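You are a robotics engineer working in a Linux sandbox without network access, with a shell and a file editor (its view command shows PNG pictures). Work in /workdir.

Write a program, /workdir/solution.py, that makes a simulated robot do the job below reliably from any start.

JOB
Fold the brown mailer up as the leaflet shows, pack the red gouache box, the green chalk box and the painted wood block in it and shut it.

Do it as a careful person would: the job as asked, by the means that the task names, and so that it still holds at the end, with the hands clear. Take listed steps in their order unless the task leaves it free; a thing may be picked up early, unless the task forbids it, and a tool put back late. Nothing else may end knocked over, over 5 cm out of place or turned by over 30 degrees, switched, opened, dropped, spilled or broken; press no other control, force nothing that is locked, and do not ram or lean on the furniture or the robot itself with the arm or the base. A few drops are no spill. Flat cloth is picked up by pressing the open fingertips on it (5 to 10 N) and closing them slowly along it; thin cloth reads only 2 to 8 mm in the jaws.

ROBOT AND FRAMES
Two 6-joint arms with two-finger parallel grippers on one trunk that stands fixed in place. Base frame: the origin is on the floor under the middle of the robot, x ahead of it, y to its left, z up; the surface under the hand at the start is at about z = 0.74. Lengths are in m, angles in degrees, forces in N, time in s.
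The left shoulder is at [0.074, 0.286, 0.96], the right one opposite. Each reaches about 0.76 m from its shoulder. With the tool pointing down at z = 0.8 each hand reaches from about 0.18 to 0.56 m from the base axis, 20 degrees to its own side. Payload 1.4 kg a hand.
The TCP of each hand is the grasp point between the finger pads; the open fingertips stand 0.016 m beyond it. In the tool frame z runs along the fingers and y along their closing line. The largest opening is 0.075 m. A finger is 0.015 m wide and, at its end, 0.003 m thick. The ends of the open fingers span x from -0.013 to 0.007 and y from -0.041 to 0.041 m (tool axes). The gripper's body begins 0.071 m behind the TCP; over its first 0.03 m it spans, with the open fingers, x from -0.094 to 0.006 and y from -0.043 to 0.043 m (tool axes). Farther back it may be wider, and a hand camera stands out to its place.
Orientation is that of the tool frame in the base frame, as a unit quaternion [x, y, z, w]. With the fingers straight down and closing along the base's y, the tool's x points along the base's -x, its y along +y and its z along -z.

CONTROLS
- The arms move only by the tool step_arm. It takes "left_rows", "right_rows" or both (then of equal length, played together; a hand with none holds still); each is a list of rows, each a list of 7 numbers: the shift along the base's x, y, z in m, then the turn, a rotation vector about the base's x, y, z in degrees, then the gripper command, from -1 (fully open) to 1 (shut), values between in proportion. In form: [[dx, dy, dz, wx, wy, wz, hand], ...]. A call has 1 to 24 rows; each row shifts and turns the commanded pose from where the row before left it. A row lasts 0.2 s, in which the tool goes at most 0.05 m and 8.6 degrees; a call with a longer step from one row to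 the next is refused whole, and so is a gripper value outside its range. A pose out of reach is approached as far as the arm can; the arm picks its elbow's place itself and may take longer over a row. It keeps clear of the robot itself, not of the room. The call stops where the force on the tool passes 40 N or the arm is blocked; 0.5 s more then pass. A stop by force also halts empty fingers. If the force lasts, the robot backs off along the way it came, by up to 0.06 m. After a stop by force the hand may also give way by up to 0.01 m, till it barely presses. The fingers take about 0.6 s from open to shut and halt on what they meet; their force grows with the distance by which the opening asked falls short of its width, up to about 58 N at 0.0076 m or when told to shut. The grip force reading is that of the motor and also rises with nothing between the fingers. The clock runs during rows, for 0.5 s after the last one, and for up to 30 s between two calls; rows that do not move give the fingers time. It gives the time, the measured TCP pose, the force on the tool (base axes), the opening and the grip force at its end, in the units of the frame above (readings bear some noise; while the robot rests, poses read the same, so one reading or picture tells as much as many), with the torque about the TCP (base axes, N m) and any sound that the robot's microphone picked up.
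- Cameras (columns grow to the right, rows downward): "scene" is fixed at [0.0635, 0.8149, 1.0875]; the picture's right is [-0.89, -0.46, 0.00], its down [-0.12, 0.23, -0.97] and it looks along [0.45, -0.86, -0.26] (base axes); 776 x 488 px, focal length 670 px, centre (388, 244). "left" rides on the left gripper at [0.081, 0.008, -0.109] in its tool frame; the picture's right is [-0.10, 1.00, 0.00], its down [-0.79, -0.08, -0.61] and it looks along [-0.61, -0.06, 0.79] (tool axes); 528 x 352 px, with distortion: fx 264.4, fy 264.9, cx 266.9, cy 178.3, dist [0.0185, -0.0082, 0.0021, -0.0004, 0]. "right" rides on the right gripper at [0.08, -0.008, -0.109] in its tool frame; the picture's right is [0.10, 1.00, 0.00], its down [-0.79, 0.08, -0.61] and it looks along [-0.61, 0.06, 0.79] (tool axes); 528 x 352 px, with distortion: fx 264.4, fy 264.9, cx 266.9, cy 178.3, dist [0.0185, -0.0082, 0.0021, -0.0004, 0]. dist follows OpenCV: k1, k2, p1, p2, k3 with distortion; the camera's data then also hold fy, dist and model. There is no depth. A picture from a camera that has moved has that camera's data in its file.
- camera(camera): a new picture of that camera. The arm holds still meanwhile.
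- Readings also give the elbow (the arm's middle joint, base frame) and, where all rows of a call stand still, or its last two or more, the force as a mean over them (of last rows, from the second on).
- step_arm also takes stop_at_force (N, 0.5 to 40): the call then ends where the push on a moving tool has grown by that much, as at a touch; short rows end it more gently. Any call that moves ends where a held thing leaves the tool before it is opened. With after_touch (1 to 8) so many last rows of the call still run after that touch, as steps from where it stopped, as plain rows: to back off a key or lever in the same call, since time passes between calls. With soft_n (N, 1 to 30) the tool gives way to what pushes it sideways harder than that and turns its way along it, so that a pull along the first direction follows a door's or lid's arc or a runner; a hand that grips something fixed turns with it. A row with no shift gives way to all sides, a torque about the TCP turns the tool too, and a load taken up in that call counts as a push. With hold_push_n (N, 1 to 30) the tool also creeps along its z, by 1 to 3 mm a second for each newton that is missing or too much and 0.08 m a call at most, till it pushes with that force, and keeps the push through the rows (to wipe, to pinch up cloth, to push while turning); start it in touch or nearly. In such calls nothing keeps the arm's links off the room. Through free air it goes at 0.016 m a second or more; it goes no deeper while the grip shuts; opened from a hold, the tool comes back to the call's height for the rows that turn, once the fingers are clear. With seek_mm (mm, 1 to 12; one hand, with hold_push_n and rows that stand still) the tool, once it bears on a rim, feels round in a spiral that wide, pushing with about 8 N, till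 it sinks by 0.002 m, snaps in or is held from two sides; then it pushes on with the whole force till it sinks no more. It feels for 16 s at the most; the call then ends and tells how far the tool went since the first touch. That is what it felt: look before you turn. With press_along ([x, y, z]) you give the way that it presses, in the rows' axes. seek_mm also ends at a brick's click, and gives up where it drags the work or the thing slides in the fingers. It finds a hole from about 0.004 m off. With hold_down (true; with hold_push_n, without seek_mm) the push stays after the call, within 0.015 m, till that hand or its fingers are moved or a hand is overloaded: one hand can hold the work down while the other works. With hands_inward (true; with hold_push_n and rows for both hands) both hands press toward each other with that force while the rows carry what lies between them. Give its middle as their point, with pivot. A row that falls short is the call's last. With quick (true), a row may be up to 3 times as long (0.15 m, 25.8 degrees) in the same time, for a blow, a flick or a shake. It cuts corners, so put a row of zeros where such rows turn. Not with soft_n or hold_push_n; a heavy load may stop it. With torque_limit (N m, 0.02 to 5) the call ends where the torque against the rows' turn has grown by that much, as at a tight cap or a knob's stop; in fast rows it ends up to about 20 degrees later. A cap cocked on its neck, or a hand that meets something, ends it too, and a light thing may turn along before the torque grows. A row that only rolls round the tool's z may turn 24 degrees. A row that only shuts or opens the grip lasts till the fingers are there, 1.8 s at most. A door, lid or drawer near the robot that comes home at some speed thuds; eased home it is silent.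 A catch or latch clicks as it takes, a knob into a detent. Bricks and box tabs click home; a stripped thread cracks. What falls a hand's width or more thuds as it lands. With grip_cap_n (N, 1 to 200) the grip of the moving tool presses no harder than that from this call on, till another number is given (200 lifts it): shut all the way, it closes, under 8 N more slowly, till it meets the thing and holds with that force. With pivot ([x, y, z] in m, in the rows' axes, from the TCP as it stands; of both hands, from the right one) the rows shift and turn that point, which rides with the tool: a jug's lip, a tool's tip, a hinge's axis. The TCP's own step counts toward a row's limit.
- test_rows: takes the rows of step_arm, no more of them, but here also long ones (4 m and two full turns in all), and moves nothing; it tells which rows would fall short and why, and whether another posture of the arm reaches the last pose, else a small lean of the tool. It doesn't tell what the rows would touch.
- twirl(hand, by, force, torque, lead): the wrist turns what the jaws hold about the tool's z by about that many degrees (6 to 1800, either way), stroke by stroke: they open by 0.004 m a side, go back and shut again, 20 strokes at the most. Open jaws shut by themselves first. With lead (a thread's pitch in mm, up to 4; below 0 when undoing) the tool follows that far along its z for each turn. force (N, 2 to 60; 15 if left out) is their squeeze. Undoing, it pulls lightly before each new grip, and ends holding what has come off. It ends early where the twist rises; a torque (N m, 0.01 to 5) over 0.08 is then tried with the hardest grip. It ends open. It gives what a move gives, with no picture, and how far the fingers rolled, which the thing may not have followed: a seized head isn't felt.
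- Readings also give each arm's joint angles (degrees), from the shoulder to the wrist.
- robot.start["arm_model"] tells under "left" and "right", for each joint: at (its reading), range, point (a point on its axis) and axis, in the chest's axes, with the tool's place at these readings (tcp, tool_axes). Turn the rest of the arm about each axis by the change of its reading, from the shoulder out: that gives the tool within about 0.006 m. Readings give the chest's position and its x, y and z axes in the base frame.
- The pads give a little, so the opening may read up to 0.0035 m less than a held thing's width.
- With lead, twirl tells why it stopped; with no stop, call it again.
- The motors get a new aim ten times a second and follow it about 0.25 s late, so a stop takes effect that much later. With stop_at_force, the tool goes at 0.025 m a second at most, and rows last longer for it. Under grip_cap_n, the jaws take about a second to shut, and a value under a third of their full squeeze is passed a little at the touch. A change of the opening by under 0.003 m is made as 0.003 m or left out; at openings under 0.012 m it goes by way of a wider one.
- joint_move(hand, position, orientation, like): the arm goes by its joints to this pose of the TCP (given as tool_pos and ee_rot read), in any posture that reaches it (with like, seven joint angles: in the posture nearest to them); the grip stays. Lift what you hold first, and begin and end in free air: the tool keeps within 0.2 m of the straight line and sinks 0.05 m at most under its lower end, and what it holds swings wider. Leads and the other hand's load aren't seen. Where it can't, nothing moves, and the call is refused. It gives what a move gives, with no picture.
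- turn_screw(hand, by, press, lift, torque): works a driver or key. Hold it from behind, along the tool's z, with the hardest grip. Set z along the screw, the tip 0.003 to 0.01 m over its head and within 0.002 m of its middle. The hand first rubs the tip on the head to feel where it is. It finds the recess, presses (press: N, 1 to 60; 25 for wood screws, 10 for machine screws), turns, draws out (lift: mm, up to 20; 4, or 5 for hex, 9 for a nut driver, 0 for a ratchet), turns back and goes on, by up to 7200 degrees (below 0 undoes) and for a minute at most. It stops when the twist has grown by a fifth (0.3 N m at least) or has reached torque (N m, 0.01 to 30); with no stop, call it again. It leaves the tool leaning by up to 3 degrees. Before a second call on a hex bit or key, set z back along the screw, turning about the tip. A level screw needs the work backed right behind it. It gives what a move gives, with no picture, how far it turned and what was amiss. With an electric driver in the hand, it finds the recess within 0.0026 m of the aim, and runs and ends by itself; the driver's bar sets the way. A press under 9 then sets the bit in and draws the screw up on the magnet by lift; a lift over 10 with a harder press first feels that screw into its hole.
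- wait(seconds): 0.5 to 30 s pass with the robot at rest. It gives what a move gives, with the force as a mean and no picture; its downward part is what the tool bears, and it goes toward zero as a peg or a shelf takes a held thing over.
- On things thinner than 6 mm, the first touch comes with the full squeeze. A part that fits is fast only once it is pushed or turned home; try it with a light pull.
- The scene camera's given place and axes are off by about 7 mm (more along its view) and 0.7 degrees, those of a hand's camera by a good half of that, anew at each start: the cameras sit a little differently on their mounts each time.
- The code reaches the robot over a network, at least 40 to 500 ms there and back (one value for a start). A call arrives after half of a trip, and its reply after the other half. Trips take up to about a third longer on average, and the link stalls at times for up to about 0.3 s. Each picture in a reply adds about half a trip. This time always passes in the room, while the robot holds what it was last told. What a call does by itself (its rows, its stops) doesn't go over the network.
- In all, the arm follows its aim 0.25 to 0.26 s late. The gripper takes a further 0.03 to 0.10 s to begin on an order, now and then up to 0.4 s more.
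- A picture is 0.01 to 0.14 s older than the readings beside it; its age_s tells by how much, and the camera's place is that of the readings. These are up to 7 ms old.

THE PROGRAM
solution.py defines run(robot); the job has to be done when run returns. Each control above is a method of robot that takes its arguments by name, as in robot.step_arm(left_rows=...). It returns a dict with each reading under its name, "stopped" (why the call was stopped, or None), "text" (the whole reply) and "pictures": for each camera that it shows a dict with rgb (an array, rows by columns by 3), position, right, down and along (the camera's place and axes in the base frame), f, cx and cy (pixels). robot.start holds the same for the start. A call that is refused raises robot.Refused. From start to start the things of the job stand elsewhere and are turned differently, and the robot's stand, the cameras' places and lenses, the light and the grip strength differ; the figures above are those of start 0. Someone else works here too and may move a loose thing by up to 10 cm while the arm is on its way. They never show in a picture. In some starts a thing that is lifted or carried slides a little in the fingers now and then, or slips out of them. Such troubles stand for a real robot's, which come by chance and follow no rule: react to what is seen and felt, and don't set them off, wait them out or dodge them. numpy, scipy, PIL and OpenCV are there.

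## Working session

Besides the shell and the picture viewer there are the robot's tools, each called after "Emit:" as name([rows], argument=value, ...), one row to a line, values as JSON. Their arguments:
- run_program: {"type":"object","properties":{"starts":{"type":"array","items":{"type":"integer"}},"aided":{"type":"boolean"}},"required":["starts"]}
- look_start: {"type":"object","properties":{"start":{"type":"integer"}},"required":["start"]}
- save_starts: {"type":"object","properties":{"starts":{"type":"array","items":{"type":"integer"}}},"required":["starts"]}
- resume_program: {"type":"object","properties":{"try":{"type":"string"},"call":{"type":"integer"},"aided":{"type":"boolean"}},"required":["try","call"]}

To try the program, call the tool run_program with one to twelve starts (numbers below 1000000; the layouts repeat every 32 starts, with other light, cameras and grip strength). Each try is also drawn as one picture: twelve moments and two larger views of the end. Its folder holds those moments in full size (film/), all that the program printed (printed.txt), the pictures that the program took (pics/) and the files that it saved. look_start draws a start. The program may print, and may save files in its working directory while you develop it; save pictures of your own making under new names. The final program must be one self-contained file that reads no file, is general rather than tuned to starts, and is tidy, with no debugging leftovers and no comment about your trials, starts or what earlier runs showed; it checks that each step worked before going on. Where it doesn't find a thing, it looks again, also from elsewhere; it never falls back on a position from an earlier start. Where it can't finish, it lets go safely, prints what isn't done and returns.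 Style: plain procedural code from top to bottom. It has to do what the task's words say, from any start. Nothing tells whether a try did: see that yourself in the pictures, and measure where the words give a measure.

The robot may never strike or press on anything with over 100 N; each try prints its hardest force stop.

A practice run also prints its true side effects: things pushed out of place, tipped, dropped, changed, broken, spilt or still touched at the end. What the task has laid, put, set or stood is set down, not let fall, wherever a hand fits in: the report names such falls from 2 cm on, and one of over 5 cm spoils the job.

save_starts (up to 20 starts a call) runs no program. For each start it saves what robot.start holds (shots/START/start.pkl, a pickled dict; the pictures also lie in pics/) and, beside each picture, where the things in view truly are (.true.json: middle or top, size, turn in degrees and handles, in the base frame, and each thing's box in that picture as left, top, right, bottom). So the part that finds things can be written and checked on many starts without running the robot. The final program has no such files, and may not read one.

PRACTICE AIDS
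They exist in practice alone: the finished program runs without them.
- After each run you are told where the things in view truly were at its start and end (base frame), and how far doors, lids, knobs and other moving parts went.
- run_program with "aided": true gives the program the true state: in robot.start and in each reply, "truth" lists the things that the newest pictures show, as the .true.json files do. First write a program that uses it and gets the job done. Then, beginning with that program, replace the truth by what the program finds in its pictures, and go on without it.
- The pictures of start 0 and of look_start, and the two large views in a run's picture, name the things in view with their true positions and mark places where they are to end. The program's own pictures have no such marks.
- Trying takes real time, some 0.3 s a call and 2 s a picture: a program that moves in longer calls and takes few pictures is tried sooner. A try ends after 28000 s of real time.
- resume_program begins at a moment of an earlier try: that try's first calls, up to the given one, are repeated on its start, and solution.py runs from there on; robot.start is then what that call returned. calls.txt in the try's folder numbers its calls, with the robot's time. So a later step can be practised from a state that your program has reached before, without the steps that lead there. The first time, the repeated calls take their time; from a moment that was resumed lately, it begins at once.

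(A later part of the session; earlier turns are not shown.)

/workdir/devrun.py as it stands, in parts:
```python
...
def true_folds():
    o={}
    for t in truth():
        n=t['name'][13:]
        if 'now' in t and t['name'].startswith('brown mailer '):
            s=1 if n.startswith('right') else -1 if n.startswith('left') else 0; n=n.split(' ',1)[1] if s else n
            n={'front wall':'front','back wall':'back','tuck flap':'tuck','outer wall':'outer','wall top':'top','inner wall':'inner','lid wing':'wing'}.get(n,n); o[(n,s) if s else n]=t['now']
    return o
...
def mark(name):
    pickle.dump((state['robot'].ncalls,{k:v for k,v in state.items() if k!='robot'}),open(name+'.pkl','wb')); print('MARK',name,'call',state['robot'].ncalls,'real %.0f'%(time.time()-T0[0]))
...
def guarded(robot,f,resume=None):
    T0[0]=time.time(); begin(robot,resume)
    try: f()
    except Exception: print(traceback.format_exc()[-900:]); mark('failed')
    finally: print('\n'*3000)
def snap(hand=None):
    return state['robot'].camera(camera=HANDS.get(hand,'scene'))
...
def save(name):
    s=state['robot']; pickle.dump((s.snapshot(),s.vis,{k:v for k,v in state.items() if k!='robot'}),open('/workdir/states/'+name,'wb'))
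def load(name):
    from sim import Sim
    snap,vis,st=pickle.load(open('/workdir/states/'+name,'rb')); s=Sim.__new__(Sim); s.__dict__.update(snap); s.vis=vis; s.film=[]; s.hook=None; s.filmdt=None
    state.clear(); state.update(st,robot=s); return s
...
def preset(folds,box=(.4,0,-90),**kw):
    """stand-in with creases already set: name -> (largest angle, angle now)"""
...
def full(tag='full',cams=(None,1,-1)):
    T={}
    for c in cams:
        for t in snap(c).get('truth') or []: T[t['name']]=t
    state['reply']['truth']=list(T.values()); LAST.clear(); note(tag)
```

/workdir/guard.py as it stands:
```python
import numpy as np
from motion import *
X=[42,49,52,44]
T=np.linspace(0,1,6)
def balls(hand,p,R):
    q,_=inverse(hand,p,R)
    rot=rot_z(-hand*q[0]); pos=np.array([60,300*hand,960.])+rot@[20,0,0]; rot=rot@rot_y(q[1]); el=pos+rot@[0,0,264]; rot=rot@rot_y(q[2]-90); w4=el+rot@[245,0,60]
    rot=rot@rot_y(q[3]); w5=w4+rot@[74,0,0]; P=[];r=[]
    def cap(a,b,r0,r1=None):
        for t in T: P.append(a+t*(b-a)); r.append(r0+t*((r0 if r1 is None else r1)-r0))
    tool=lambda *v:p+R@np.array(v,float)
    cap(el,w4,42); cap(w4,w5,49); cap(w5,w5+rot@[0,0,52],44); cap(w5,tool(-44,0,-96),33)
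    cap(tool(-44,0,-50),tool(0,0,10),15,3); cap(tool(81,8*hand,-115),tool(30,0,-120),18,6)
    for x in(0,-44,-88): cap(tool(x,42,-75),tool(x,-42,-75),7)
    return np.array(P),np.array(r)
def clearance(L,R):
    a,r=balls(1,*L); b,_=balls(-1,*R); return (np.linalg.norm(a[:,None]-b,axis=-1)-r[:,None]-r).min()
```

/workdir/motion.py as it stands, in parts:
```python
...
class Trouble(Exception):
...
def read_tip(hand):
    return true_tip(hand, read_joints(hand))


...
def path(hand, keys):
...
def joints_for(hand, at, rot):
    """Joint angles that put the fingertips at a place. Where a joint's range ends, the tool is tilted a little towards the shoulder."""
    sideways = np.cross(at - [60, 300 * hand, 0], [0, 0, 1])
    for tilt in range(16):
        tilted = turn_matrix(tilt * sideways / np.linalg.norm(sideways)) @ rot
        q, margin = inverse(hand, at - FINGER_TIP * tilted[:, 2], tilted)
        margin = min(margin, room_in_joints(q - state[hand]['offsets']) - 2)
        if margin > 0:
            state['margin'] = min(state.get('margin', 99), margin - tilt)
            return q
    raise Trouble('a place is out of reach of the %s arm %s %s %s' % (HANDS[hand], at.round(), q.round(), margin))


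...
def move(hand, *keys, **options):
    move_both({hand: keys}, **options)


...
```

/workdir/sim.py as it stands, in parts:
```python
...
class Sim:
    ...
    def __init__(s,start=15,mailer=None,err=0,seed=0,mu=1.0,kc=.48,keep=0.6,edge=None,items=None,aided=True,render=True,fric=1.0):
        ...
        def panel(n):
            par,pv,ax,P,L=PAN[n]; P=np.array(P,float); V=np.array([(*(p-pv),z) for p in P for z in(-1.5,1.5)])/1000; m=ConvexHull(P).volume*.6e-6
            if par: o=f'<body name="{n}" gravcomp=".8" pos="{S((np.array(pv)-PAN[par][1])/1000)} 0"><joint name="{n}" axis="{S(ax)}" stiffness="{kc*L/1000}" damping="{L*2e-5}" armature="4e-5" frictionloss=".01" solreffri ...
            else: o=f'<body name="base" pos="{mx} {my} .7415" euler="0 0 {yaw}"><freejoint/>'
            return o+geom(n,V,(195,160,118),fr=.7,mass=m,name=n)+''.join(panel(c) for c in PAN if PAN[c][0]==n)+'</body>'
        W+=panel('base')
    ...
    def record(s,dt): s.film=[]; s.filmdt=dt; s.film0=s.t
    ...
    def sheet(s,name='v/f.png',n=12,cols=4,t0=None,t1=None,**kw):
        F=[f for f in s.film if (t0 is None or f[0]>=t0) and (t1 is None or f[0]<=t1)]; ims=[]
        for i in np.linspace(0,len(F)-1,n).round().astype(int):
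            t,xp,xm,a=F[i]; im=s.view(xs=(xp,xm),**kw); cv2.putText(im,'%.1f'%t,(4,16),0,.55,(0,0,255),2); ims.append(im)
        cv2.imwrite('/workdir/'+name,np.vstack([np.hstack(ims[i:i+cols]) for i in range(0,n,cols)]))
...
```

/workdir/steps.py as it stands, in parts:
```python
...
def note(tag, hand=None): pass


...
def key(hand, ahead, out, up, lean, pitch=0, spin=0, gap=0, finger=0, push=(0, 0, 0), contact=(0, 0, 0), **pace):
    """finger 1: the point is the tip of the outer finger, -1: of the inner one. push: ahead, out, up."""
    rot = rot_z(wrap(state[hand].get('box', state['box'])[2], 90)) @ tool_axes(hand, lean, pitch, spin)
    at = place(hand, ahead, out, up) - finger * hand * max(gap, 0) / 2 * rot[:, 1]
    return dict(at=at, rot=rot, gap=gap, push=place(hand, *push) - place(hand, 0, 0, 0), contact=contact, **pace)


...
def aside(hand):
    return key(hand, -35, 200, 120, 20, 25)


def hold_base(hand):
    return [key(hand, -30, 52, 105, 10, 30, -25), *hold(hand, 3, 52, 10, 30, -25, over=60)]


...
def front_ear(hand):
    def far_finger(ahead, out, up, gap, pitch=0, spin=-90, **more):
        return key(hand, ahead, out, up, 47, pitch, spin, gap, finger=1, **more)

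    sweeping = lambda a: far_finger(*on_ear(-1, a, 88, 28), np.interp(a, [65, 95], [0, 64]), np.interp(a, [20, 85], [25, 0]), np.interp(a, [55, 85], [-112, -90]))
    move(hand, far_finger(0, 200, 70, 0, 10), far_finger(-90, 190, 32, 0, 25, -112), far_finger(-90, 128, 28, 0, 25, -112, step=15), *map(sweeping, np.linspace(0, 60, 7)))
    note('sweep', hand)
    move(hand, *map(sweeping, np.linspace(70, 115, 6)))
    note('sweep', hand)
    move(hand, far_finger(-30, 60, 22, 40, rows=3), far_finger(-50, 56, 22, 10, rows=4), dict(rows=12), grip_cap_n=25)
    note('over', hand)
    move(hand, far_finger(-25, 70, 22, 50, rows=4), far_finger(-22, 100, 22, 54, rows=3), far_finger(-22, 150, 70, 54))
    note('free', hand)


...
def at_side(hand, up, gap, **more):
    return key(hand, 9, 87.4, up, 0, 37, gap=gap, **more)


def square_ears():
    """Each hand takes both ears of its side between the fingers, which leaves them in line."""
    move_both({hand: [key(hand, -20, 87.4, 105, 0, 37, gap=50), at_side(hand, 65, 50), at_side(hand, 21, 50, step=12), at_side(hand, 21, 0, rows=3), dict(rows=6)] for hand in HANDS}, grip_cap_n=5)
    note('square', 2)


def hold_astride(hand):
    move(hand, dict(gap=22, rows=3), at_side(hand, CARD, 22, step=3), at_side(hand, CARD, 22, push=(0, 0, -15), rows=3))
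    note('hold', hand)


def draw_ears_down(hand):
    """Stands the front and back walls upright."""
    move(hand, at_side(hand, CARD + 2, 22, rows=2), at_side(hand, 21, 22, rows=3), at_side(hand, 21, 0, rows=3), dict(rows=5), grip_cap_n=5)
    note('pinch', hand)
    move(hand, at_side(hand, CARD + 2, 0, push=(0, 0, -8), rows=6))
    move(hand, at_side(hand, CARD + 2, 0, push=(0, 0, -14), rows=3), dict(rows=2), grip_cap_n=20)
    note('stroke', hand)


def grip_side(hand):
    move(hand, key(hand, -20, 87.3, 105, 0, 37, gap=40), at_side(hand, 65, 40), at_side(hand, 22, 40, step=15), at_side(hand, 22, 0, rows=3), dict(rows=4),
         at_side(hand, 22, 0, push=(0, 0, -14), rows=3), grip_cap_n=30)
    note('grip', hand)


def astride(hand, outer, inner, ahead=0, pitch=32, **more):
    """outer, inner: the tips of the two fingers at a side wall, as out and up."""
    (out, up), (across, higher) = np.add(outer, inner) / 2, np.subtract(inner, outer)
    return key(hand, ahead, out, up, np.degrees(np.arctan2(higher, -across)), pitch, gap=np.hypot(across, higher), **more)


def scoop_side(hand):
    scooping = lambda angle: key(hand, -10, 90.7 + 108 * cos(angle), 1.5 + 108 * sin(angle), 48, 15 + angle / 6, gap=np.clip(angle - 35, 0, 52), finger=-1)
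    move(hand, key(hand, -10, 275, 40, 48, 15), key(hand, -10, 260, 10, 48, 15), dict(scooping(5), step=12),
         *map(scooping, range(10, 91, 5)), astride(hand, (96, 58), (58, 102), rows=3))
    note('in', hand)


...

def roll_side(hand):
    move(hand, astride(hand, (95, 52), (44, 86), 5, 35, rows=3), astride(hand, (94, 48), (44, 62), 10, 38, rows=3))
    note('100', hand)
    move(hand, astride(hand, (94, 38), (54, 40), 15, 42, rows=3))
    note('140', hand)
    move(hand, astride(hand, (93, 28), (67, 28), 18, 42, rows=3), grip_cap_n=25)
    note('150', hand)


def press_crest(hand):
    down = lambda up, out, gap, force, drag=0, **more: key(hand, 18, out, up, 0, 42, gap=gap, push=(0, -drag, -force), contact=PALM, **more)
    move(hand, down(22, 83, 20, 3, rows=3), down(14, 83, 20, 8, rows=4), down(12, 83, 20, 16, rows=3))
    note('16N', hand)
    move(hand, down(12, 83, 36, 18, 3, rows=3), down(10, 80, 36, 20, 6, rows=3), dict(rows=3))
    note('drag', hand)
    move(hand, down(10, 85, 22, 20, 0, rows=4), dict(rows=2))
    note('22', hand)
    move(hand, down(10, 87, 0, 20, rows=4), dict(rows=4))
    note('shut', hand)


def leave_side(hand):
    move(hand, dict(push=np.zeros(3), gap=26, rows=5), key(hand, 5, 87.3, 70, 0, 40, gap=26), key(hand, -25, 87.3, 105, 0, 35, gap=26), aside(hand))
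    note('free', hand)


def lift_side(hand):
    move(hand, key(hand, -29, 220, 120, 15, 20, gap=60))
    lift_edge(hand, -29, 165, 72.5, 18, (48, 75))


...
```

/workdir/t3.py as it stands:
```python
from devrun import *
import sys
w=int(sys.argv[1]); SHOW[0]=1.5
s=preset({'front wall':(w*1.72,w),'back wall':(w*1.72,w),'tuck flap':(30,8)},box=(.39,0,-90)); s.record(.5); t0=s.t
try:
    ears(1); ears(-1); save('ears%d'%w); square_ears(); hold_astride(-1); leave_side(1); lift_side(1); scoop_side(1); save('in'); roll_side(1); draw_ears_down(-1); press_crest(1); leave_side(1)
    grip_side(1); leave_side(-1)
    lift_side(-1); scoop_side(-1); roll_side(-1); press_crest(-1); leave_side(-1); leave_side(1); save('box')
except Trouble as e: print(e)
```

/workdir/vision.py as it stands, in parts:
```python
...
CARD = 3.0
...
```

```bash
cd /workdir && python3 - <<'EOF'
s=open('motion.py').read()
s=s.replace("for tilt in range(16):","for tilt in sorted(range(-15, 16), key=abs):").replace("margin - tilt)","margin - abs(tilt))").replace("the tool is tilted a little towards the shoulder.","the tool is tilted a little.")
open('motion.py','w').write(s)
s=open('steps.py').read()
s=s.replace("far_finger(0, 200, 70, 0, 10), far_finger(-90, 190, 32, 0, 25, -112), far_finger(-90, 128, 28, 0, 25, -112, step=15), *map(sweeping, np.linspace(0, 60, 7)))",
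"far_finger(0, 190, 70, 0, 0), far_finger(-65, 165, 35, 0, 5, -100), far_finger(-88, 150, 30, 0, 10, -112), far_finger(-88, 128, 28, 0, 15, -112, step=15),\n         *map(sweeping, np.linspace(0, 60, 7)))")
s=s.replace("np.interp(a, [20, 85], [25, 0])","np.interp(a, [30, 85], [22, 0])")
open('steps.py','w').write(s)
EOF
sed -i 's/box=(.39,0/box=(.395,0/' t3.py
(python3 t3.py 86 > /tmp/o86 2>&1 &) ; time python3 t3.py 79 2>&1 | cut -c1-200 | head -56; sleep 3; cut -c1-200 /tmp/o86 | head -26
```

```text
  3   3 preset F=79 B=79 T=9  {} <>
  4   7 hold   r e(0,1,3) w0 F(-5,2,31) g0  {rf1|base 16 rf-1|base 16} <>
  6  12 sweep  l e(0,2,1) w0 F(0,1,0) g0 B=87 lbe=52 margin-6  {} <>
  7  14 sweep  l e(-2,0,0) w0 F(-1,1,1) g0 B=80 lbe=109  {} <>
  8  16 sweep  l e(1,-1,3) w0 F(0,0,1) g0 B=56 lbe=162  {} <>
 10  20 dwelt  l e(-3,1,-5) w2 F(0,0,1) g0 box(2,1,0)  {} <>
 11  23 free   l e(2,2,2) w1 F(0,0,0) g0 B=57 lbe=100  {} <>
 13  30 sweep  l e(0,2,-2) w1 F(0,0,0) g0 F=86 lfe=58  {} <>
 14  32 sweep  l e(2,1,0) w0 F(0,1,0) g64 F=84 lfe=116 box(3,2,0)  {lf1|lfe 2} <>
 15  37 over   l e(4,0,0) w1 F(0,0,0) g10 F=88 lfe=170  {lf1|lfe 2 lf-1|F 2} <>
 16  39 free   l e(4,1,3) w1 F(0,0,0) g54 F=80 lfe=104  {} <>
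 18  47 erect  l e(3,0,1) w1 F(1,0,1) g0 B=89 Lid=3 lW=13 box(4,3,0)  {lf-1|lW 7} <>
 19  50 free   l e(0,-2,1) w0 F(0,0,0) g0 B=83 Lid=2 lW=3  {} <>
 21  58 hold   l e(1,1,3) w0 F(-5,2,30) g0 lfe=92  {lf-1|base 21 lf1|base 11} <>
 23  63 sweep  r e(0,1,1) w0 F(0,0,0) g0 B=88 rbe=50 margin-6  {} <>
 24  65 sweep  r e(-3,-1,0) w1 F(-1,0,0) g0 B=81 rbe=106  {} <>
 25  67 sweep  r e(1,-2,4) w1 F(0,0,1) g0 B=55 rbe=158  {} <>
 27  71 dwelt  r e(-5,3,-10) w3 F(0,0,1) g0  {} <>
 28  73 free   r e(2,2,2) w1 F(0,0,0) g0 B=57 rbe=98  {lf1|lfe 2} <>
 30  80 sweep  r e(0,2,-1) w1 F(-1,1,-2) g0 F=84 rfe=54 box(5,1,0)  {lf1|lfe 2} <>
 31  83 sweep  r e(2,1,0) w0 F(0,1,0) g64 rfe=113  {rf-1|rfe 2} <>
 32  87 over   r e(4,0,0) w1 F(0,0,1) g10 F=87 rfe=170  {rf-1|rfe 3 rf1|F 2} <>
 33  90 free   r e(4,1,3) w1 F(0,0,0) g54 F=81 rfe=104  {} <>
 35  97 erect  r e(2,0,1) w1 F(0,0,0) g0 B=90 Lid=3 rW=10 box(5,0,0)  {lf1|lfe 2 rf1|rW 14 lf1|Lid 2} <>
 36 101 free   r e(0,-2,1) w0 F(0,0,0) g0 B=83 Lid=2 rW=2 lfe=90  {lf1|lfe 2} <>
 38 108 square l e(-3,-1,-3) w1 F(0,0,1) g3 r e(-2,-2,-2) w1 F(-1,0,2) g3 rbe=92 rfe=92 lbe=92 box(4,0,0) CLEAR18  {lf1|base 11 lf1|lfe 3 lf-1|base 20 rf1|rbe 3 lf-1|lfe 3 rf-1|rbe 5 lf1|lbe 2} <>
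 39 112 hold   r e(-2,-2,3) w1 F(-3,0,21) g22 box(4,-1,0) CLEAR38  {lf1|lfe 3 lf1|lbe 3 lf-1|lfe 2 lf-1|lbe 2 rf1|rbe 2 rf-1|rbe 2 rf-1|rO 21} <>
 40 115 free   l e(1,3,0) w1 F(0,0,0) g0  {lf1|lfe 2 lf1|lbe 3 lf-1|lbe 2 rf-1|rO 24} <>
 43 124 top    l e(-2,-6,0) w1 F(-1,4,4) g60 lt=7 lI=45 box(5,0,0)  {rf-1|rO 25 lf1|table 17 lf1|lI 8} <>
 46 135 top    l e(0,-12,-6) w3 F(0,1,0) g60 lO=4 lt=9 lI=73 box(7,1,0)  {lf1|lI 9 rf-1|rO 26 lf1|table 23} <>
 47 137 set    l e(0,3,0) w1 F(0,0,0) g60 lO=2 lt=2 lI=40  {rf-1|rO 24} <>
 49 145 in     l e(-4,-1,-2) w1 F(-1,1,0) g58 lO=90 lt=6 lI=55  {rf-1|rO 24 lf1|lO 2} <>
 50 146 100    l e(-2,-1,0) w1 F(-1,1,2) g52 lbe=103 lfe=100 lt=11 lI=102  {lf-1|lI 2 rf-1|rO 25 lf1|lO 10} <lfe|lO 3 lbe|lO 4>
 51 148 140    l e(-4,-3,11) w1 F(-8,3,12) g44 lbe=101 lt=7 lI=119 box(8,1,0)  {lf-1|lI 15 rf-1|rO 25 lf1|lO 10} <lbe|lO 11 lfe|lO 2 lfe|lI 30 lbe|lI 51>
 52 149 150    l e(-6,0,4) w1 F(-5,1,7) g26 lbe=90 lfe=90 lt=27 lI=131  {lf1|lO 21 lf-1|lI 14 rf-1|rO 27} <lfe|lI 90 lbe|lO 11 lbe|lI 39 lfe|lO 14 lfe|lt 18>
 53 152 pinch  r e(-1,-2,0) w1 F(1,0,-1) g3 lt=29 box(12,0,-1) CLEAR21  {lf1|lO 2 lf-1|lI 4 rf-1|rO 22 rf1|rfe 4 rf-1|rfe 6} <lfe|lO 5 lfe|lt 10 lfe|lI 27 lbe|lO 4 lbe|lI 5>
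 55 156 stroke r e(0,-2,2) w1 F(-2,2,19) g3 lt=31 lI=129 CLEAR21  {lf-1|lI 3 rf1|rfe 4 rf-1|rfe 8 rf-1|rbe 8 rf1|rbe 8 rf1|base 6 rf-1|base 10} <lfe|lO 3 lfe|lt 8 lfe|lI 20 lbe|lO 3 lbe|lI 4>
 56 158 16N    l e(1,-1,-1) w1 F(-2,-3,14) g21 lt=44 lI=125  {lf1|lO 7 lf-1|lI 11 rf1|rfe 4 rf1|rbe 9 rf-1|rfe 8 rf-1|rbe 8 lbody|lt 15} <lfe|lO 13 lfe|lt 35 lfe|lI 85 lbe|lO 12 lbe|lI 18>
 57 160 drag   l e(-3,1,-3) w1 F(-5,6,19) g36 lt=49 lI=112 CLEAR39  {lbody|lt 13 lf1|lO 2 lf-1|lI 3 rf1|rfe 3 rf1|rbe 7 rf-1|rfe 8 rf-1|rbe 7 lf-1|base 20 lbody|lfe 2} <lfe|lt 17 lfe|lI 25 lbe|lO 2 lb
 58 162 22     l e(-3,-4,-3) w1 F(-5,-5,19) g23 lI=120  {lbody|lfe 11 lf-1|base 18 lf-1|lI 2 rf1|rfe 3 rf1|rbe 7 rf-1|rfe 7 rf-1|rbe 7 lbody|lt 15 lf1|lO 16} <lfe|lO 4 lfe|lI 10 lbe|lI 2 lbe|lO 2 lfe|
 59 164 shut   l e(-3,-1,-3) w1 F(-3,0,17) g12 lI=127  {lbody|lfe 6 lbody|lt 11 lf1|lO 14 lf-1|base 18 lf-1|lI 7 rf1|rfe 3 rf1|rbe 7 rf-1|rfe 7 rf-1|rbe 7} <lfe|lO 4 lfe|lt 59 lfe|lI 73 lbe|lO 8 lbe|l
 60 168 free   l e(1,3,0) w1 F(0,0,0) g0 lO=55 lt=28 lI=82  {lbody|lt 9 lf1|lO 14 lf-1|base 17 lf-1|lI 7 rf1|rfe 3 rf1|rbe 10 rf-1|rfe 8 rf-1|rbe 8} <lfe|lO 4 lfe|lt 61 lfe|lI 76 lbe|lO 9 lbe|lI 24>
 61 172 grip   l e(-11,32,14) w9 F(-2,2,28) g35 rbe=94 lfe=62 lO=7 lt=149 lI=-27 box(14,0,-2)  {rf1|rfe 6 rf1|rbe 11 rf-1|rfe 10 rf-1|rbe 8 lf1|lI 35 lf-1|lfe 35} <lfe|lI 20 lfe|lO 4>
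 62 175 free   r e(1,3,0) w1 F(0,0,0) g0 F=84 B=80 rbe=92 lfe=54 lO=10 lt=180 lI=-66 box(8,-3,-6) tilt10  {lf1|lI 38 lf-1|lfe 35 rf1|base 11 rf1|rfe 6 rf1|rbe 8 rf-1|base 29 rf-1|rfe 8 rf-1|rbe 6} <lf
 65 184 top    r e(-2,-11,-2) w3 F(-1,3,2) g60 rO=-37 rt=9 rI=68 box(4,-6,-10) tilt10  {lf1|lI 38 lf-1|lfe 22 rf1|rI 4 rf-1|table 15 rf-1|rI 6} <lfe|lI 22>
 68 196 top    r e(-8,19,-2) w4 F(-3,10,6) g60 F=82 B=86 rO=-42 rt=7 rI=70 rW=-4 lfe=58 lO=17 lI=-68 box(-4,-6,-16) tilt17  {lf1|lI 38 lf-1|lfe 29 rf-1|rI 11 rf-1|table 24 rf1|rW 11 rmotor|rW 11} <lfe
 69 198 set    r e(0,3,0) w1 F(0,0,0) g60 F=84 B=82 rO=-21 rt=2 rI=38 rW=-2 lfe=54 lO=13 lt=177 lI=-64 box(-5,-8,-17) tilt13  {lf1|lI 31 lf-1|lfe 28 rmotor|rW 12 rbody|rW 3 rf1|rW 12 rf-1|rI 2} <lfe|l
 71 205 in     r e(17,5,14) w4 F(-4,5,7) g58 B=77 rbe=98 rfe=111 rO=92 rt=7 rI=62 lfe=50 lO=10 lt=171 lI=-58 box(4,-9,-16) tilt10  {lf1|lI 37 lf-1|lfe 31 rf1|rI 5 rf1|rW 13 rf-1|rO 9} <lfe|lO 30 lfe|l
 72 207 100    r e(12,4,25) w4 F(-10,10,17) g53 rbe=107 rfe=142 rO=94 rt=14 rI=93 lt=166 lI=-54 box(6,-9,-15) tilt9  {lf1|lI 32 lf-1|lfe 19 rf1|rI 27 rf-1|rO 17 rf-1|rW 6} <rfe|rO 16 lfe|lO 9 lfe|lI 2
 73 208 140    r e(15,-5,46) w6 F(-18,10,27) g49 rt=8 rI=98 box(11,-8,-13) tilt9  {lf1|lI 31 lf-1|lfe 19 rf1|rI 40 rf-1|rO 21} <F|rO 14 rfe|rO 22 rfe|rI 75 lfe|lO 4 lfe|lI 22 rbe|rO 5>
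 74 210 150    r e(18,-13,56) w8 F(-22,12,31) g50 rt=6 rI=100 lt=164 lI=-52 box(16,-7,-11) tilt9  {lf1|lI 32 lf-1|lfe 24 rf1|rI 50 rf-1|rO 26} <F|rO 17 rfe|rO 28 rfe|rI 95 lfe|lO 2 lfe|lI 18 rbe|rO 5>
 75 212 16N    r e(29,-10,52) w11 F(-30,11,54) g50 F=85 lfe=47 lO=7 box(25,-6,-9)  {lf1|lI 36 lf-1|lfe 29 rf1|rI 59 rf-1|rO 30} <F|rO 23 rfe|rO 47 rfe|rI 119 lfe|lI 20 rbe|rO 5>
 76 214 drag   r e(31,-8,54) w13 F(-27,14,46) g53 box(26,-6,-9) CLEAR38  {lf1|lI 33 lf-1|lfe 30 rf1|rI 57 rf-1|rO 32} <F|rO 19 rfe|rO 42 rfe|rI 115 lfe|lI 18 rbe|rO 4>
 77 216 22     r e(32,-13,54) w13 F(-23,5,39) g53 rfe=140 rt=-2 rI=108  {lf1|lI 33 lf-1|lfe 32 rf1|rI 49 rf-1|rO 32} <F|rO 17 rfe|rO 38 rfe|rI 104 lfe|lI 18 rbe|rO 4>
 78 218 shut   r e(33,-14,54) w12 F(-20,5,35) g53 rt=-4 rI=110 box(28,-6,-9)  {lf1|lI 32 lf-1|lfe 33 rf1|rI 33 rf-1|rO 31} <F|rO 8 rfe|rO 20 rfe|rI 69 lfe|lI 18 rbe|rO 4>
 79 222 free   r e(1,3,0) w1 F(0,0,0) g0 rbe=98 rfe=104 rO=53 rt=3 rI=68 lfe=52 lO=12 lI=-50 box(-2,-14,-20) tilt12  {lf1|lI 38 lf-1|lfe 31 rf1|rI 30 rf-1|rO 31 lf-1|lI 12 rf-1|rt 8} <F|rO 6 rfe|rO 14
  3   3 preset F=86 B=86 T=9  {} <>
  4   7 hold   r e(0,1,3) w0 F(-6,3,31) g0  {rf1|base 16 rf-1|base 16} <>
  6  12 sweep  l e(0,2,0) w0 F(0,0,0) g0 lbe=51 margin-6  {} <>
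  7  14 sweep  l e(-3,0,-1) w1 F(-1,0,0) g0 B=82 lbe=109  {} <>
  8  16 sweep  l e(1,-1,2) w0 F(-2,1,0) g0 B=60 lbe=167  {} <>
 10  20 dwelt  l e(-3,1,-5) w2 F(0,0,1) g0 box(2,1,0)  {} <>
 11  23 free   l e(2,2,2) w1 F(0,0,0) g0 B=62 lbe=103  {} <>
 13  30 sweep  l e(0,3,-2) w1 F(0,1,1) g0 F=91 lfe=55  {lf-1|lfe 2} <>
 14  32 sweep  l e(0,4,2) w1 F(0,1,0) g64 F=89 lfe=118 box(3,2,-1)  {lf1|lfe 17} <lfe|lO 22>
 15  37 over   l e(5,0,0) w1 F(0,0,0) g10 lfe=171  {lf1|lfe 2} <>
 16  39 free   l e(4,1,3) w1 F(0,0,0) g54 F=84 lfe=104  {} <>
 18  47 erect  l e(3,0,1) w1 F(1,1,-1) g0 B=89 Lid=3 lW=14 box(4,3,-1)  {} <>
 19  51 free   l e(0,-2,1) w0 F(0,0,0) g0 lW=4  {} <>
 21  58 hold   l e(1,1,3) w0 F(-5,2,30) g0 lfe=92  {lf1|lfe 3 lf-1|base 21 lf1|base 11} <>
 23  63 sweep  r e(0,2,0) w0 F(0,0,0) g0 Lid=1 rbe=50 margin-6  {} <>
 24  65 sweep  r e(-3,-1,-1) w1 F(-1,1,1) g0 B=84 rbe=106  {} <>
 25  67 sweep  r e(2,-2,4) w1 F(0,0,1) g0 B=61 rbe=163  {} <>
 27  71 dwelt  r e(-5,3,-11) w3 F(-1,0,2) g0  {} <>
 28  73 free   r e(2,2,2) w1 F(0,0,0) g0 B=63 rbe=101  {lf1|lfe 2} <>
 30  81 sweep  r e(0,2,-1) w1 F(0,0,0) g0 F=88 rfe=52 box(5,1,-1)  {} <>
 31  83 sweep  r e(2,1,0) w1 F(0,1,0) g64 F=87 rfe=114  {rf-1|rfe 2 lf-1|F 2} <>
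 32  87 over   r e(5,0,0) w1 F(0,0,1) g10 rfe=169  {rf-1|rfe 2} <>
 33  90 free   r e(4,1,3) w1 F(0,0,0) g54 rfe=103  {} <>
 35  98 erect  r e(2,0,1) w1 F(0,0,0) g0 B=91 rW=8 box(6,0,-1)  {} <>
 36 101 free   r e(0,-2,1) w0 F(0,0,0) g0 F=85 B=89 rW=3  {} <>
 38 109 square l e(-3,-1,-3) w1 F(0,0,1) g3 r e(-2,-1,-3) w1 F(0,1,1) g4 rbe=92 rfe=92 lbe=91 lfe=91 box(4,0,-1) CLEAR18  {lf1|base 11 lf-1|base 20 lf1|lfe 2 rf1|rbe 2 lf-1|lfe 2 rf-1|rbe 3 lf1|lbe 3}
real	1m46.089s
user	1m42.273s
sys	0m0.136s
```

```bash
cd /workdir && python3 - <<'EOF'
s=open('steps.py').read()
a=s.index('def roll_side('); b=s.index('def leave_side(')
s=s[:a]+'''def roll_side(hand):
    move(hand, astride(hand, (96, 52), (44, 86), 5, 35, rows=3), astride(hand, (96, 48), (44, 62), 10, 38, rows=3), astride(hand, (95, 40), (52, 42), 18, 43, rows=3),
         astride(hand, (93, 32), (69, 32), 25, 47, rows=4), dict(rows=3), grip_cap_n=10)
    note('rolled', hand)


def press_crest(hand):
    def bearing(crest, out, gap, force, lean=0, **more):
        return key(hand, 25, out - 55 * sin(lean), crest - 55 * cos(lean), lean, 47, gap=gap, push=(0, 0, -force), contact=PALM, **more)

    move(hand, bearing(80, 82, 24, 0, rows=2), bearing(76, 82, 24, 5, rows=3), bearing(75, 82, 24, 20, rows=4))
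    note('20N', hand)
    move(hand, bearing(72, 82, 72, 22, 8, rows=5), dict(rows=4))
    note('open', hand)
    move(hand, bearing(72, 83, 30, 22, 0, rows=5), dict(rows=2), grip_cap_n=40)
    note('30', hand)
    move(hand, bearing(72, 85, 0, 22, -2, rows=4), dict(rows=4))
    note('shut', hand)


'''+s[b:]
s=s.replace("""    return key(hand, 9, 87.4, up, 0, 37, gap=gap, **more)
""","""    return key(hand, 9, 87.4, up, 3, 37, gap=gap, **more)
""")
open('steps.py','w').write(s)
EOF
cat > t4.py <<'EOF'
from devrun import *
import sys
SHOW[0]=3
def prep(w,ear=100):
    import steps; n=steps.note; steps.note=lambda *a:None
    s=preset({'front wall':(w*1.72,w),'back wall':(w*1.72,w),'tuck flap':(30,8),'front ear':(165,90),'back ear':(165,90)},box=(.395,0,-90))
    square_ears(); hold_astride(-1); leave_side(1); lift_side(1); save('lifted%d'%w); scoop_side(1); steps.note=n; note('in',1); save('in%d'%w)
if sys.argv[1]=='p': prep(int(sys.argv[2]))
else:
    s=load('in'+sys.argv[1]); s.record(.2); t1=s.t
    state['box']=state['box']+np.array([float(x) for x in sys.argv[2:5]] or 0)
    roll_side(1); press_crest(1); print('LOCK',s.lock['left'])
    s.sheet(name="v/f3.png",az=170,el=25,dist=.3,at=(.4,.08,.80),n=8,t0=t1+2,t1=s.t)
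EOF
(python3 t4.py p 74 >/dev/null &) ; python3 t4.py p 80 | tail -1; sleep 2; python3 t4.py 80 | cut -c1-230;  python3 t4.py 74 | cut -c1-230
```

```text
 15  44 in     l e(-4,2,-4) w1 F(-2,2,1) g58 rbe=87 rfe=86 lbe=95 lfe=95 lO=91 lt=6 lI=58 box(4,5,1) CLEAR15  {lf-1|lbe 5 rf1|rbe 5 lf1|lbe 5 rf-1|rbe 4 lf1|lfe 4 rf-1|rO 28 lf1|table 23 lf1|lI 10 lf1|lO 3} <>
 16  48 rolled l e(-4,-11,22) w2 F(-17,3,23) g49 F=80 B=80 T=9 rbe=87 rfe=86 lbe=105 lfe=105 lO=93 lt=5 lI=115 box(14,5,-3)  {lf1|lO 16 lf-1|lI 26 rf-1|rO 29} <lfe|lO 8 lbe|lO 23 lfe|lI 107 lbe|lI 47>
 17  50 20N    l e(3,-14,30) w5 F(-20,8,44) g54 box(19,5,-6)  {lf1|lO 12 lf-1|lI 29 rf-1|rO 29} <lfe|lO 19 lfe|lI 59 lbe|lO 11 lbe|lI 103>
 18  53 open   l e(-5,-2,-8) w1 F(0,-1,26) g72 lbe=89 lfe=89 lO=86 lI=118 box(20,5,-6)  {lf1|lO 15 lf-1|lI 29 rf-1|rO 29 lf-1|F 24 lbody|F 18 lf1|table 11} <lfe|lO 19 lfe|lI 59 lbe|lO 11 lbe|lI 103>
 19  55 30     l e(-6,-13,-7) w6 F(-5,7,31) g60 lt=-1 lI=126  {lbody|F 33 lf-1|F 39 lf-1|lI 45 rf-1|rO 24 lf1|table 9 lf1|lO 22} <lfe|lO 7 lfe|lI 136 lbe|lO 9 lbe|lI 131>
 20  57 shut   l e(-6,-17,-6) w7 F(2,3,24) g59  {lf1|lO 27 lf-1|F 40 lf-1|lI 45 rf-1|rO 24} <lfe|lO 3 lfe|lI 111 lbe|lO 8 lbe|lI 126>
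LOCK False
 16  48 rolled l e(-3,-16,24) w3 F(-17,5,21) g51 F=74 B=74 T=9 rbe=87 rfe=86 lbe=111 lfe=111 lO=96 lt=7 lI=107 box(15,4,-3)  {lf1|lO 15 lf-1|lI 25 rf-1|rO 29} <lfe|lO 29 lbe|lO 13 lbe|lI 97 lfe|lI 55>
 17  50 20N    l e(5,-19,33) w6 F(-22,6,41) g55 box(21,3,-5)  {lf1|lO 14 lf-1|lI 28 rf-1|rO 30} <lfe|lO 30 lfe|lI 87 lbe|lO 13 lbe|lI 100>
 18  53 open   l e(-1,-9,-3) w2 F(-8,-3,23) g72 F=72 B=72 lbe=88 lfe=88 lO=87 lI=111 box(22,3,-5)  {lf1|lO 15 lf-1|lI 28 rf-1|rO 29 lbody|F 14 lbody|lfe 22} <lfe|lO 42 lfe|lI 97 lbe|lO 18 lbe|lI 113>
 19  55 30     l e(-2,-16,-5) w4 F(-3,2,22) g59 lt=0 lI=122  {lbody|lfe 36 lf-1|lI 46 rf-1|rO 27 lf1|lO 32} <lfe|lO 17 lfe|lI 202 lbe|lO 8 lbe|lI 208>
 20  57 shut   l e(-2,-20,-5) w4 F(-5,2,22) g60  {lbody|lfe 7 lf1|lO 20 lf-1|lI 37 rf-1|rO 27 lf1|lt 7} <lfe|lI 206 lbe|lO 5 lbe|lI 201>
LOCK False
```

```bash
cd /workdir && python3 - <<'EOF'
s=open('steps.py').read()
s=s.replace("*map(scooping, range(10, 91, 5)), astride(hand, (96, 58), (58, 102), rows=3))","*map(scooping, range(10, 86, 5)), astride(hand, (99, 58), (62, 102), rows=3))")
s=s.replace("astride(hand, (96, 52), (44, 86), 5, 35, rows=3), astride(hand, (96, 48), (44, 62), 10, 38, rows=3), astride(hand, (95, 40), (52, 42), 18, 43, rows=3),\n         astride(hand, (93, 32), (69, 32), 25, 47, rows=4)",
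"astride(hand, (99, 52), (48, 86), 5, 35, rows=3), astride(hand, (99, 48), (46, 62), 10, 38, rows=3), astride(hand, (98, 40), (54, 42), 18, 43, rows=3),\n         astride(hand, (95, 32), (71, 32), 25, 47, rows=4)")
s=s.replace("bearing(80, 82, 24, 0, rows=2), bearing(76, 82, 24, 5, rows=3), bearing(75, 82, 24, 20, rows=4)","bearing(80, 83, 24, 0, rows=2), bearing(76, 83, 24, 5, rows=3), bearing(75, 83, 24, 20, rows=4)").replace("bearing(72, 82, 72, 22, 8","bearing(72, 83, 72, 22, 8")
open('steps.py','w').write(s)
s=open('t4.py').read()
s=s.replace("'front ear':(165,90),'back ear':(165,90)","'front ear':(142,80),'back ear':(140,80)").replace("square_ears(); hold_astride(-1); leave_side(1); lift_side(1)","move(-1,*hold_base(-1)); lift_side(1)")
open('t4.py','w').write(s)
EOF
(python3 t4.py p 74 >/dev/null &) ; python3 t4.py p 80 | tail -1 | cut -c1-200; sleep 2; python3 t4.py 80 | cut -c1-230;  python3 t4.py 74 | cut -c1-230
```

```text
 13  37 in     l e(-5,0,-2) w1 F(-1,1,0) g58 B=78 lbe=89 lfe=89 lO=87 lt=6 lI=60 box(3,2,0)  {lf1|table 27 lf1|lI 9} <>
 14  41 rolled l e(-8,-7,6) w1 F(-8,1,9) g36 F=79 B=79 T=9 rbe=80 rfe=81 lbe=90 lfe=90 lO=90 lt=13 lI=132 box(4,2,-1) CLEAR41  {lf1|lO 10 lf-1|lI 9} <lbe|lO 4 lfe|lt 8 lbe|lt 14 lbe|lI 53 lfe|lI 24>
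 15  43 20N    l e(-1,-2,7) w2 F(-8,3,25) g28 lt=32 lI=127 box(5,3,-2) CLEAR34  {lf1|lO 10 lf-1|lI 13} <lfe|lt 29 lfe|lI 53 lbe|lO 4 lbe|lt 65 lbe|lI 115 lfe|lO 3>
 16  46 open   l e(-15,-2,-7) w4 F(-16,-2,40) g72 lO=87 lt=26 lI=104  {lf1|lO 4 lf-1|lI 13 lbody|lt 37 lbody|lI 14 lbody|lfe 38} <lfe|lt 28 lfe|lI 50 lbe|lt 67 lbe|lI 117>
 17  48 30     l e(-19,-10,-10) w6 F(1,-2,23) g45 lO=90 lt=10 lI=134 CLEAR39  {lbody|lfe 53 lbody|lI 63 lf-1|lI 63 lbody|lt 8 lf1|lO 15 lbody|F 4 lf-1|base 7} <lfe|lO 15 lfe|lI 107 lbe|lO 16 lbe|lI 90 lfe|lt 14 lbe|lt 11>
 18  50 shut   l e(-18,-14,-10) w6 F(-1,-2,22) g45 CLEAR37  {lbody|lfe 42 lbody|lI 31 lf1|lO 19 lf-1|base 28 lf-1|lI 42} <lfe|lO 16 lfe|lt 16 lfe|lI 106 lbe|lO 17 lbe|lt 13 lbe|lI 88>
LOCK False
 14  41 rolled l e(-9,-11,13) w2 F(-13,2,15) g44 F=74 B=73 T=9 rbe=80 rfe=81 lbe=90 lfe=90 lO=90 lt=8 lI=125 box(5,2,-1) CLEAR41  {lf1|lO 12 lf-1|lI 16} <lfe|lt 10 lbe|lt 23 lfe|lI 63 lbe|lI 96>
 15  43 20N    l e(-2,-13,19) w3 F(-15,4,34) g47 lI=127 box(9,2,-3) CLEAR34  {lf1|lO 11 lf-1|lI 22} <lfe|lt 21 lfe|lI 108 lbe|lO 5 lbe|lt 30 lbe|lI 149 lfe|lO 5>
 16  46 open   l e(-6,-10,-2) w2 F(-11,1,34) g72 lO=87 lI=111  {lf1|lO 12 lf-1|lI 22 lbody|lI 55 lbody|lfe 33} <lfe|lO 4 lfe|lt 23 lfe|lI 107 lbe|lO 5 lbe|lt 35 lbe|lI 150>
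 17  48 30     l e(-7,-18,-3) w4 F(-6,-2,22) g59 lt=-1 lI=122 CLEAR39  {lbody|lfe 33 lbody|lI 66 lf-1|lI 43 lf1|lO 29} <lfe|lO 4 lfe|lI 197 lbe|lO 13 lbe|lI 153>
 18  50 shut   l e(-6,-23,-3) w5 F(-3,-3,15) g59 lt=-4 box(10,2,-3) CLEAR37  {lbody|lfe 6 lbody|lI 6 lf1|lO 18 lf-1|lI 23 lf1|lt 8} <lfe|lI 184 lbe|lO 8 lbe|lI 137>
LOCK False
```

```bash
cd /workdir && sed -i 's/geom(n,V,(195,160,118),fr=.7/geom(n,V,(195,160,118),fr=.5/' sim.py && python3 - <<'EOF'
s=open('steps.py').read()
a=s.index('def roll_side('); b=s.index('def leave_side(')
s=s[:a]+'''def roll_side(hand):
    move(hand, astride(hand, (99, 52), (48, 86), 5, 35, rows=3), astride(hand, (98, 48), (46, 62), 10, 38, rows=3), astride(hand, (97, 42), (50, 46), 15, 42, rows=3))
    note('rolled', hand)


def press_crest(hand):
    def bearing(crest, out, gap, force, lean=0, **more):
        return key(hand, 28, out - 55 * sin(lean), crest - 55 * cos(lean), lean, 47, gap=gap, push=(0, 0, -force), contact=PALM, **more)

    move(hand, astride(hand, (94, 32), (66, 32), 22, 47, rows=3), bearing(82, 84, 18, 0, rows=3), dict(rows=2), grip_cap_n=25)
    note('18', hand)
    move(hand, bearing(76, 84, 18, 5, rows=3), bearing(75, 84, 18, 20, rows=4))
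    note('20N', hand)
    move(hand, bearing(73, 84, 44, 22, 0, rows=4), dict(rows=2))
    note('open', hand)
    move(hand, bearing(72, 84, 22, 22, 0, rows=4), dict(rows=2), grip_cap_n=40)
    note('22', hand)
    move(hand, bearing(72, 86, 0, 22, 0, rows=4), dict(rows=4))
    note('shut', hand)


'''+s[b:]
a=s.index('def square_ears('); b=s.index('def draw_ears_down(')
s=s[:a]+'''def hold_astride(hand):
    move(hand, key(hand, -20, 90, 105, 0, 37, gap=50), at_side(hand, 65, 50), at_side(hand, 25, 50, step=12), at_side(hand, 12, 30, rows=3), at_side(hand, CARD, 30, step=3), at_side(hand, CARD, 30, push=(0, 0, -15), rows=3))
    note('hold', hand)


'''+s[b:]
s=s.replace("at_side(hand, CARD + 2, 22, rows=2), at_side(hand, 21, 22, rows=3)","at_side(hand, CARD + 2, 30, rows=2), at_side(hand, 21, 30, rows=3)")
open('steps.py','w').write(s)
s=open('t4.py').read()
s=s.replace("move(-1,*hold_base(-1)); lift_side(1)","hold_astride(-1); lift_side(1)").replace("roll_side(1); press","roll_side(1); draw_ears_down(-1); press")
open('t4.py','w').write(s)
EOF
(python3 t4.py p 74 >/dev/null &) ; python3 t4.py p 80 | tail -1 | cut -c1-200; sleep 2; python3 t4.py 80 | cut -c1-230;  python3 t4.py 74 | cut -c1-230
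```

```text
 13  38 in     l e(-3,0,-2) w1 F(-1,0,0) g58 B=79 lbe=90 lfe=90 lO=89 lt=6 lI=55 box(3,2,1)  {rf-1|rO 31 lf1|table 27 lf1|lI 9} <>
 14  40 rolled l e(-2,-2,0) w1 F(-1,0,1) g47 F=79 B=79 T=9 rbe=80 rfe=81 lbe=90 lfe=90 lO=89 lt=10 lI=120 box(3,2,1)  {rf-1|rO 27 lf1|lO 6} <>
 15  43 pinch  r e(0,2,0) w1 F(0,-1,-1) g4 rbe=87 rfe=87 lI=123 box(3,1,1) tilt1 CLEAR40  {rf-1|rO 26 rf-1|rfe 3 rf1|rfe 4} <>
 17  47 stroke r e(1,1,2) w1 F(-2,-1,17) g3 F=90 B=86 rO=2 tilt2 CLEAR43  {rf1|rfe 10 rf1|rbe 3 rf-1|rfe 9 rf-1|rbe 5 rf-1|rO 12} <>
 18  49 18     l e(-5,0,0) w1 F(-2,0,3) g18 lt=40 lI=130 tilt2  {lf-1|lI 6 rf1|rfe 12 rf1|rbe 5 rf-1|rfe 13 rf-1|rbe 9 rf-1|rO 14 lf1|lO 10} <lfe|lO 10 lbe|lO 21 lbe|lI 35 lfe|lI 8>
 19  51 20N    l e(-4,2,-1) w1 F(-3,0,22) g19 rbe=89 rfe=89 rO=1 lt=60 lI=112 box(4,2,1)  {lbody|lt 20 lf1|lO 4 rf1|rfe 20 rf1|rbe 11 rf-1|rfe 13 rf-1|rbe 8 rf-1|rO 14} <lbe|lO 5 lbe|lI 8>
 20  53 open   l e(-3,-2,-2) w2 F(-1,1,32) g44 lt=90 lI=80  {lbody|lt 30 lf1|lO 6 rf1|rfe 18 rf1|rbe 10 rf-1|rbe 7 rf-1|rO 9} <lbe|lI 3>
 21  54 22     l e(-2,1,-1) w1 F(-8,1,27) g22 lt=92  {lbody|lt 36 rf1|rfe 19 rf1|rbe 7 rf-1|rbe 6 rf-1|rO 9 lf1|lO 9} <>
 22  57 shut   l e(0,4,0) w1 F(0,-2,28) g9 lI=90  {lbody|lt 41 lf1|lO 24 rf1|rfe 20 rf1|rbe 6 rf-1|rbe 6 rf-1|rO 9 lf-1|lI 21} <lfe|lI 9 lbe|lI 9>
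LOCK True
 14  40 rolled l e(-1,-3,2) w1 F(-1,0,1) g47 F=74 B=73 T=9 rbe=80 rfe=81 lbe=92 lfe=92 lO=91 lt=11 lI=118 box(4,2,1)  {rf-1|rO 27 lf1|lO 5} <lbe|lI 6 lfe|lI 4>
 15  43 pinch  r e(0,2,0) w1 F(0,0,-1) g4 rbe=86 rfe=86 lbe=90 lfe=90 box(2,1,2) CLEAR40  {rf-1|rO 27 rf-1|rfe 4 rf1|rfe 4} <lbe|lI 3>
 17  47 stroke r e(0,2,2) w2 F(-1,0,17) g3 F=82 B=81 rO=2 lI=123 tilt2 CLEAR43  {rf1|rfe 10 rf1|rbe 9 rf-1|rfe 8 rf-1|rbe 7 rf-1|rO 14} <>
 18  49 18     l e(-3,-2,3) w1 F(-4,0,5) g18 rbe=90 rfe=90 lt=43 lI=125 box(6,0,0) tilt1  {lf-1|lI 8 rf1|rfe 24 rf1|rbe 6 rf-1|rfe 10 rf-1|rbe 13 rf-1|rO 16 lf1|lO 12} <lfe|lO 8 lbe|lt 63 lbe|lO 10 lbe|lI 62 lfe|lI 17 lfe|lt 3>
 19  51 20N    l e(-1,-1,1) w1 F(0,-3,22) g19 lt=47 lI=122  {lf1|lO 5 lf-1|lI 4 rf1|rfe 22 rf1|rbe 5 rf-1|rfe 7 rf-1|rbe 10 rf-1|rO 7 lbody|lt 28} <lfe|lI 7 lbe|lt 25 lbe|lI 30>
 20  53 open   l e(-1,-3,1) w1 F(0,0,23) g44 lbe=91 lt=71 lI=87  {lbody|lt 30 lf1|lO 5 rf1|rfe 22 rf1|rbe 5 rf-1|rfe 6 rf-1|rbe 5 rf-1|rO 7} <lfe|lO 3 lfe|lI 7 lbe|lt 28 lbe|lI 20>
 21  54 22     l e(0,-2,2) w1 F(1,-2,25) g23 lbe=90 lO=89 lt=74 lI=94  {lbody|lt 37 rf1|rfe 23 rf1|rbe 4 rf-1|rfe 7 rf-1|rbe 5 lf1|lO 7} <lfe|lt 4 lbe|lt 53 lbe|lI 38 lfe|lI 7>
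 22  57 shut   l e(1,3,1) w1 F(-2,3,22) g9 B=83 rO=0 lt=87  {lbody|lt 59 lf1|lO 21 lf-1|lI 35 rf1|rfe 23 rf1|rbe 7 rf-1|rfe 7 rf-1|rbe 8} <lfe|lO 7 lfe|lt 125 lfe|lI 19 lbe|lt 215 lbe|lI 74>
LOCK True
```

```bash
cd /workdir && sed -i "s/at_side(hand, 21, 30, rows=3), at_side(hand, 21, 0, rows=3)/at_side(hand, 28, 30, rows=3), at_side(hand, 28, 0, rows=3)/" steps.py && cat > solution.py <<'EOF'
import sys; sys.path.insert(0,'/workdir')
from devrun import *
def tell():
    T=true_folds(); print('     ',' '.join('%s=%.0f'%(k if isinstance(k,str) else k[0][:3]+'%+d'%k[1],v) for k,v in T.items() if 'wing' not in k),'tips up',[round(read_tip(h)[0][2]-TABLE) for h in HANDS]); return T
def need(ok,what):
    if not ok: raise Trouble(what)
def go():
    move(1,aside(1)); move(-1,aside(-1))
    hold_astride(-1); lift_side(1); mark('lifted')
    scoop_side(1); need(true_folds().get(('outer',-1),90)>60,'scoop'); roll_side(1); mark('rolled'); draw_ears_down(-1); snap(-1); tell(); press_crest(1); tell(); snap(); leave_side(1); full(); mark('left'); T=tell()
    need(T.get(('top',-1),0)>70,'no latch')
    leave_side(-1); full(); grip_side(1); lift_side(-1); scoop_side(-1); need(true_folds().get(('outer',1),90)>60,'scoop'); roll_side(-1); tell(); press_crest(-1); tell(); leave_side(-1); leave_side(1); full(); mark('sides')
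def run(robot): guarded(robot,go,('034_start15','ears'))
EOF
```

```text
(no output)
```

Emit:
resume_program(try="runs/034_start15", call=151, aided=true)

```text
start 15: the program ran to its end; ended at 359 s after 11 calls; force stops 1, the hardest at 40 N; side effects: order box right back ear is still touched; order box right side is still touched; order box right front ear is still touched; picture: runs/041_start15/film.png
truly, at the start (base frame, m): brown mailer middle [0.4, -0.052, 0.741], turned -86.0 degrees; red gouache box middle [0.382, -0.353, 0.748], turned -162.0 degrees; brown mailer inside top [0.404, -0.051, 0.743], turned -86.0 degrees; green chalk box middle [0.55, -0.374, 0.748], turned -155.0 degrees; painted wood block middle [0.47, 0.342, 0.748], turned 14.0 degrees; brown mailer left front ear middle [0.303, 0.055, 0.741], turned to -0.0 degrees (shut 90.0, open 0.0); brown mailer left outer wall middle [0.391, 0.074, 0.741], turned to -0.0 degrees (shut 90.0, open 0.0); brown mailer left wall top middle [0.389, 0.111, 0.741], turned to 0.0 degrees (shut 90.0, open 0.0); brown mailer left inner wall middle [0.386, 0.149, 0.741], turned to 0.0 degrees (shut 90.0, open 0.0); brown mailer front wall middle [0.309, -0.058, 0.741], turned to 0.0 degrees (shut 90.0, open 0.0); brown mailer left back ear middle [0.482, 0.067, 0.741], turned to 0.0 degrees (shut 90.0, open 0.0); brown mailer right front ear middle [0.318, -0.17, 0.741], turned to -0.0 degrees (shut 90.0, open 0.0); brown mailer back wall middle [0.491, -0.045, 0.741], turned to -0.0 degrees (shut 90.0, open 0.0); brown mailer right outer wall middle [0.408, -0.177, 0.741], turned to -0.0 degrees (shut 90.0, open 0.0); brown mailer left lid wing middle [0.573, 0.065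, 0.741], turned to 0.0 degrees (shut 90.0, open 0.0); brown mailer right wall top middle [0.411, -0.215, 0.741], turned to 0.0 degrees (shut 90.0, open 0.0)
truly, at the end (base frame, m): brown mailer middle [0.392, -0.011, 0.741], turned -92.0 degrees; red gouache box middle [0.382, -0.353, 0.748], turned -162.0 degrees; brown mailer inside top [0.396, -0.011, 0.743], turned -92.0 degrees; green chalk box middle [0.55, -0.374, 0.748], turned -155.0 degrees; painted wood block middle [0.47, 0.342, 0.748], turned 14.0 degrees; brown mailer right back ear middle [0.427, -0.103, 0.779], turned to 82.7 degrees (shut 90.0, open 0.0); brown mailer right front ear middle [0.358, -0.095, 0.774], turned to 94.4 degrees (shut 90.0, open 0.0); brown mailer right outer wall middle [0.387, -0.136, 0.741], turned to -0.0 degrees (shut 90.0, open 0.0); brown mailer left inner wall middle [0.4, 0.184, 0.76], turned to 26.3 degrees (shut 90.0, open 0.0); brown mailer right wall top middle [0.385, -0.174, 0.741], turned to 0.1 degrees (shut 90.0, open 0.0); brown mailer back wall middle [0.455, -0.014, 0.775], turned to 78.5 degrees (shut 90.0, open 0.0); brown mailer left wall top middle [0.399, 0.152, 0.742], turned to 5.1 degrees (shut 90.0, open 0.0); brown mailer front wall middle [0.337, -0.009, 0.776], turned to 92.4 degrees (shut 90.0, open 0.0); brown mailer right inner wall middle [0.384, -0.211, 0.742], turned to 0.1 degrees (shut 90.0, open 0.0); brown mailer right lid wing middle [0.468, -0.119, 0.863], turned to 1.4 degrees (shut 90.0, open 0.0); brown mailer left outer wall middle [0.397, 0.114, 0.741], turned to -0.0 degrees (shut 90.0, open 0.0)
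truly, parts that move: brown mailer left front ear turns from 90 (shut) to 0 (open) degrees: -0 at the start, -0 to 84.9 on the way, 84.9 at the end; brown mailer left outer wall turns from 90 (shut) to 0 (open) degrees: -0 at the start, -0 to 1.6 on the way, -0 at the end; brown mailer left wall top turns from 90 (shut) to 0 (open) degrees: 0 at the start, -0.1 to 18.1 on the way, 5.1 at the end; brown mailer left inner wall turns from 90 (shut) to 0 (open) degrees: 0 at the start, -0.1 to 58.2 on the way, 26.3 at the end; brown mailer front wall turns from 90 (shut) to 0 (open) degrees: 0 at the start, 0 to 92.4 on the way, 92.4 at the end; brown mailer left back ear turns from 90 (shut) to 0 (open) degrees: 0 at the start, 0 to 81.6 on the way, 81.5 at the end; brown mailer right front ear turns from 90 (shut) to 0 (open) degrees: -0 at the start, -0 to 94.4 on the way, 94.4 at the end; brown mailer back wall turns from 90 (shut) to 0 (open) degrees: -0 at the start, -0 to 79.4 on the way, 78.5 at the end
```

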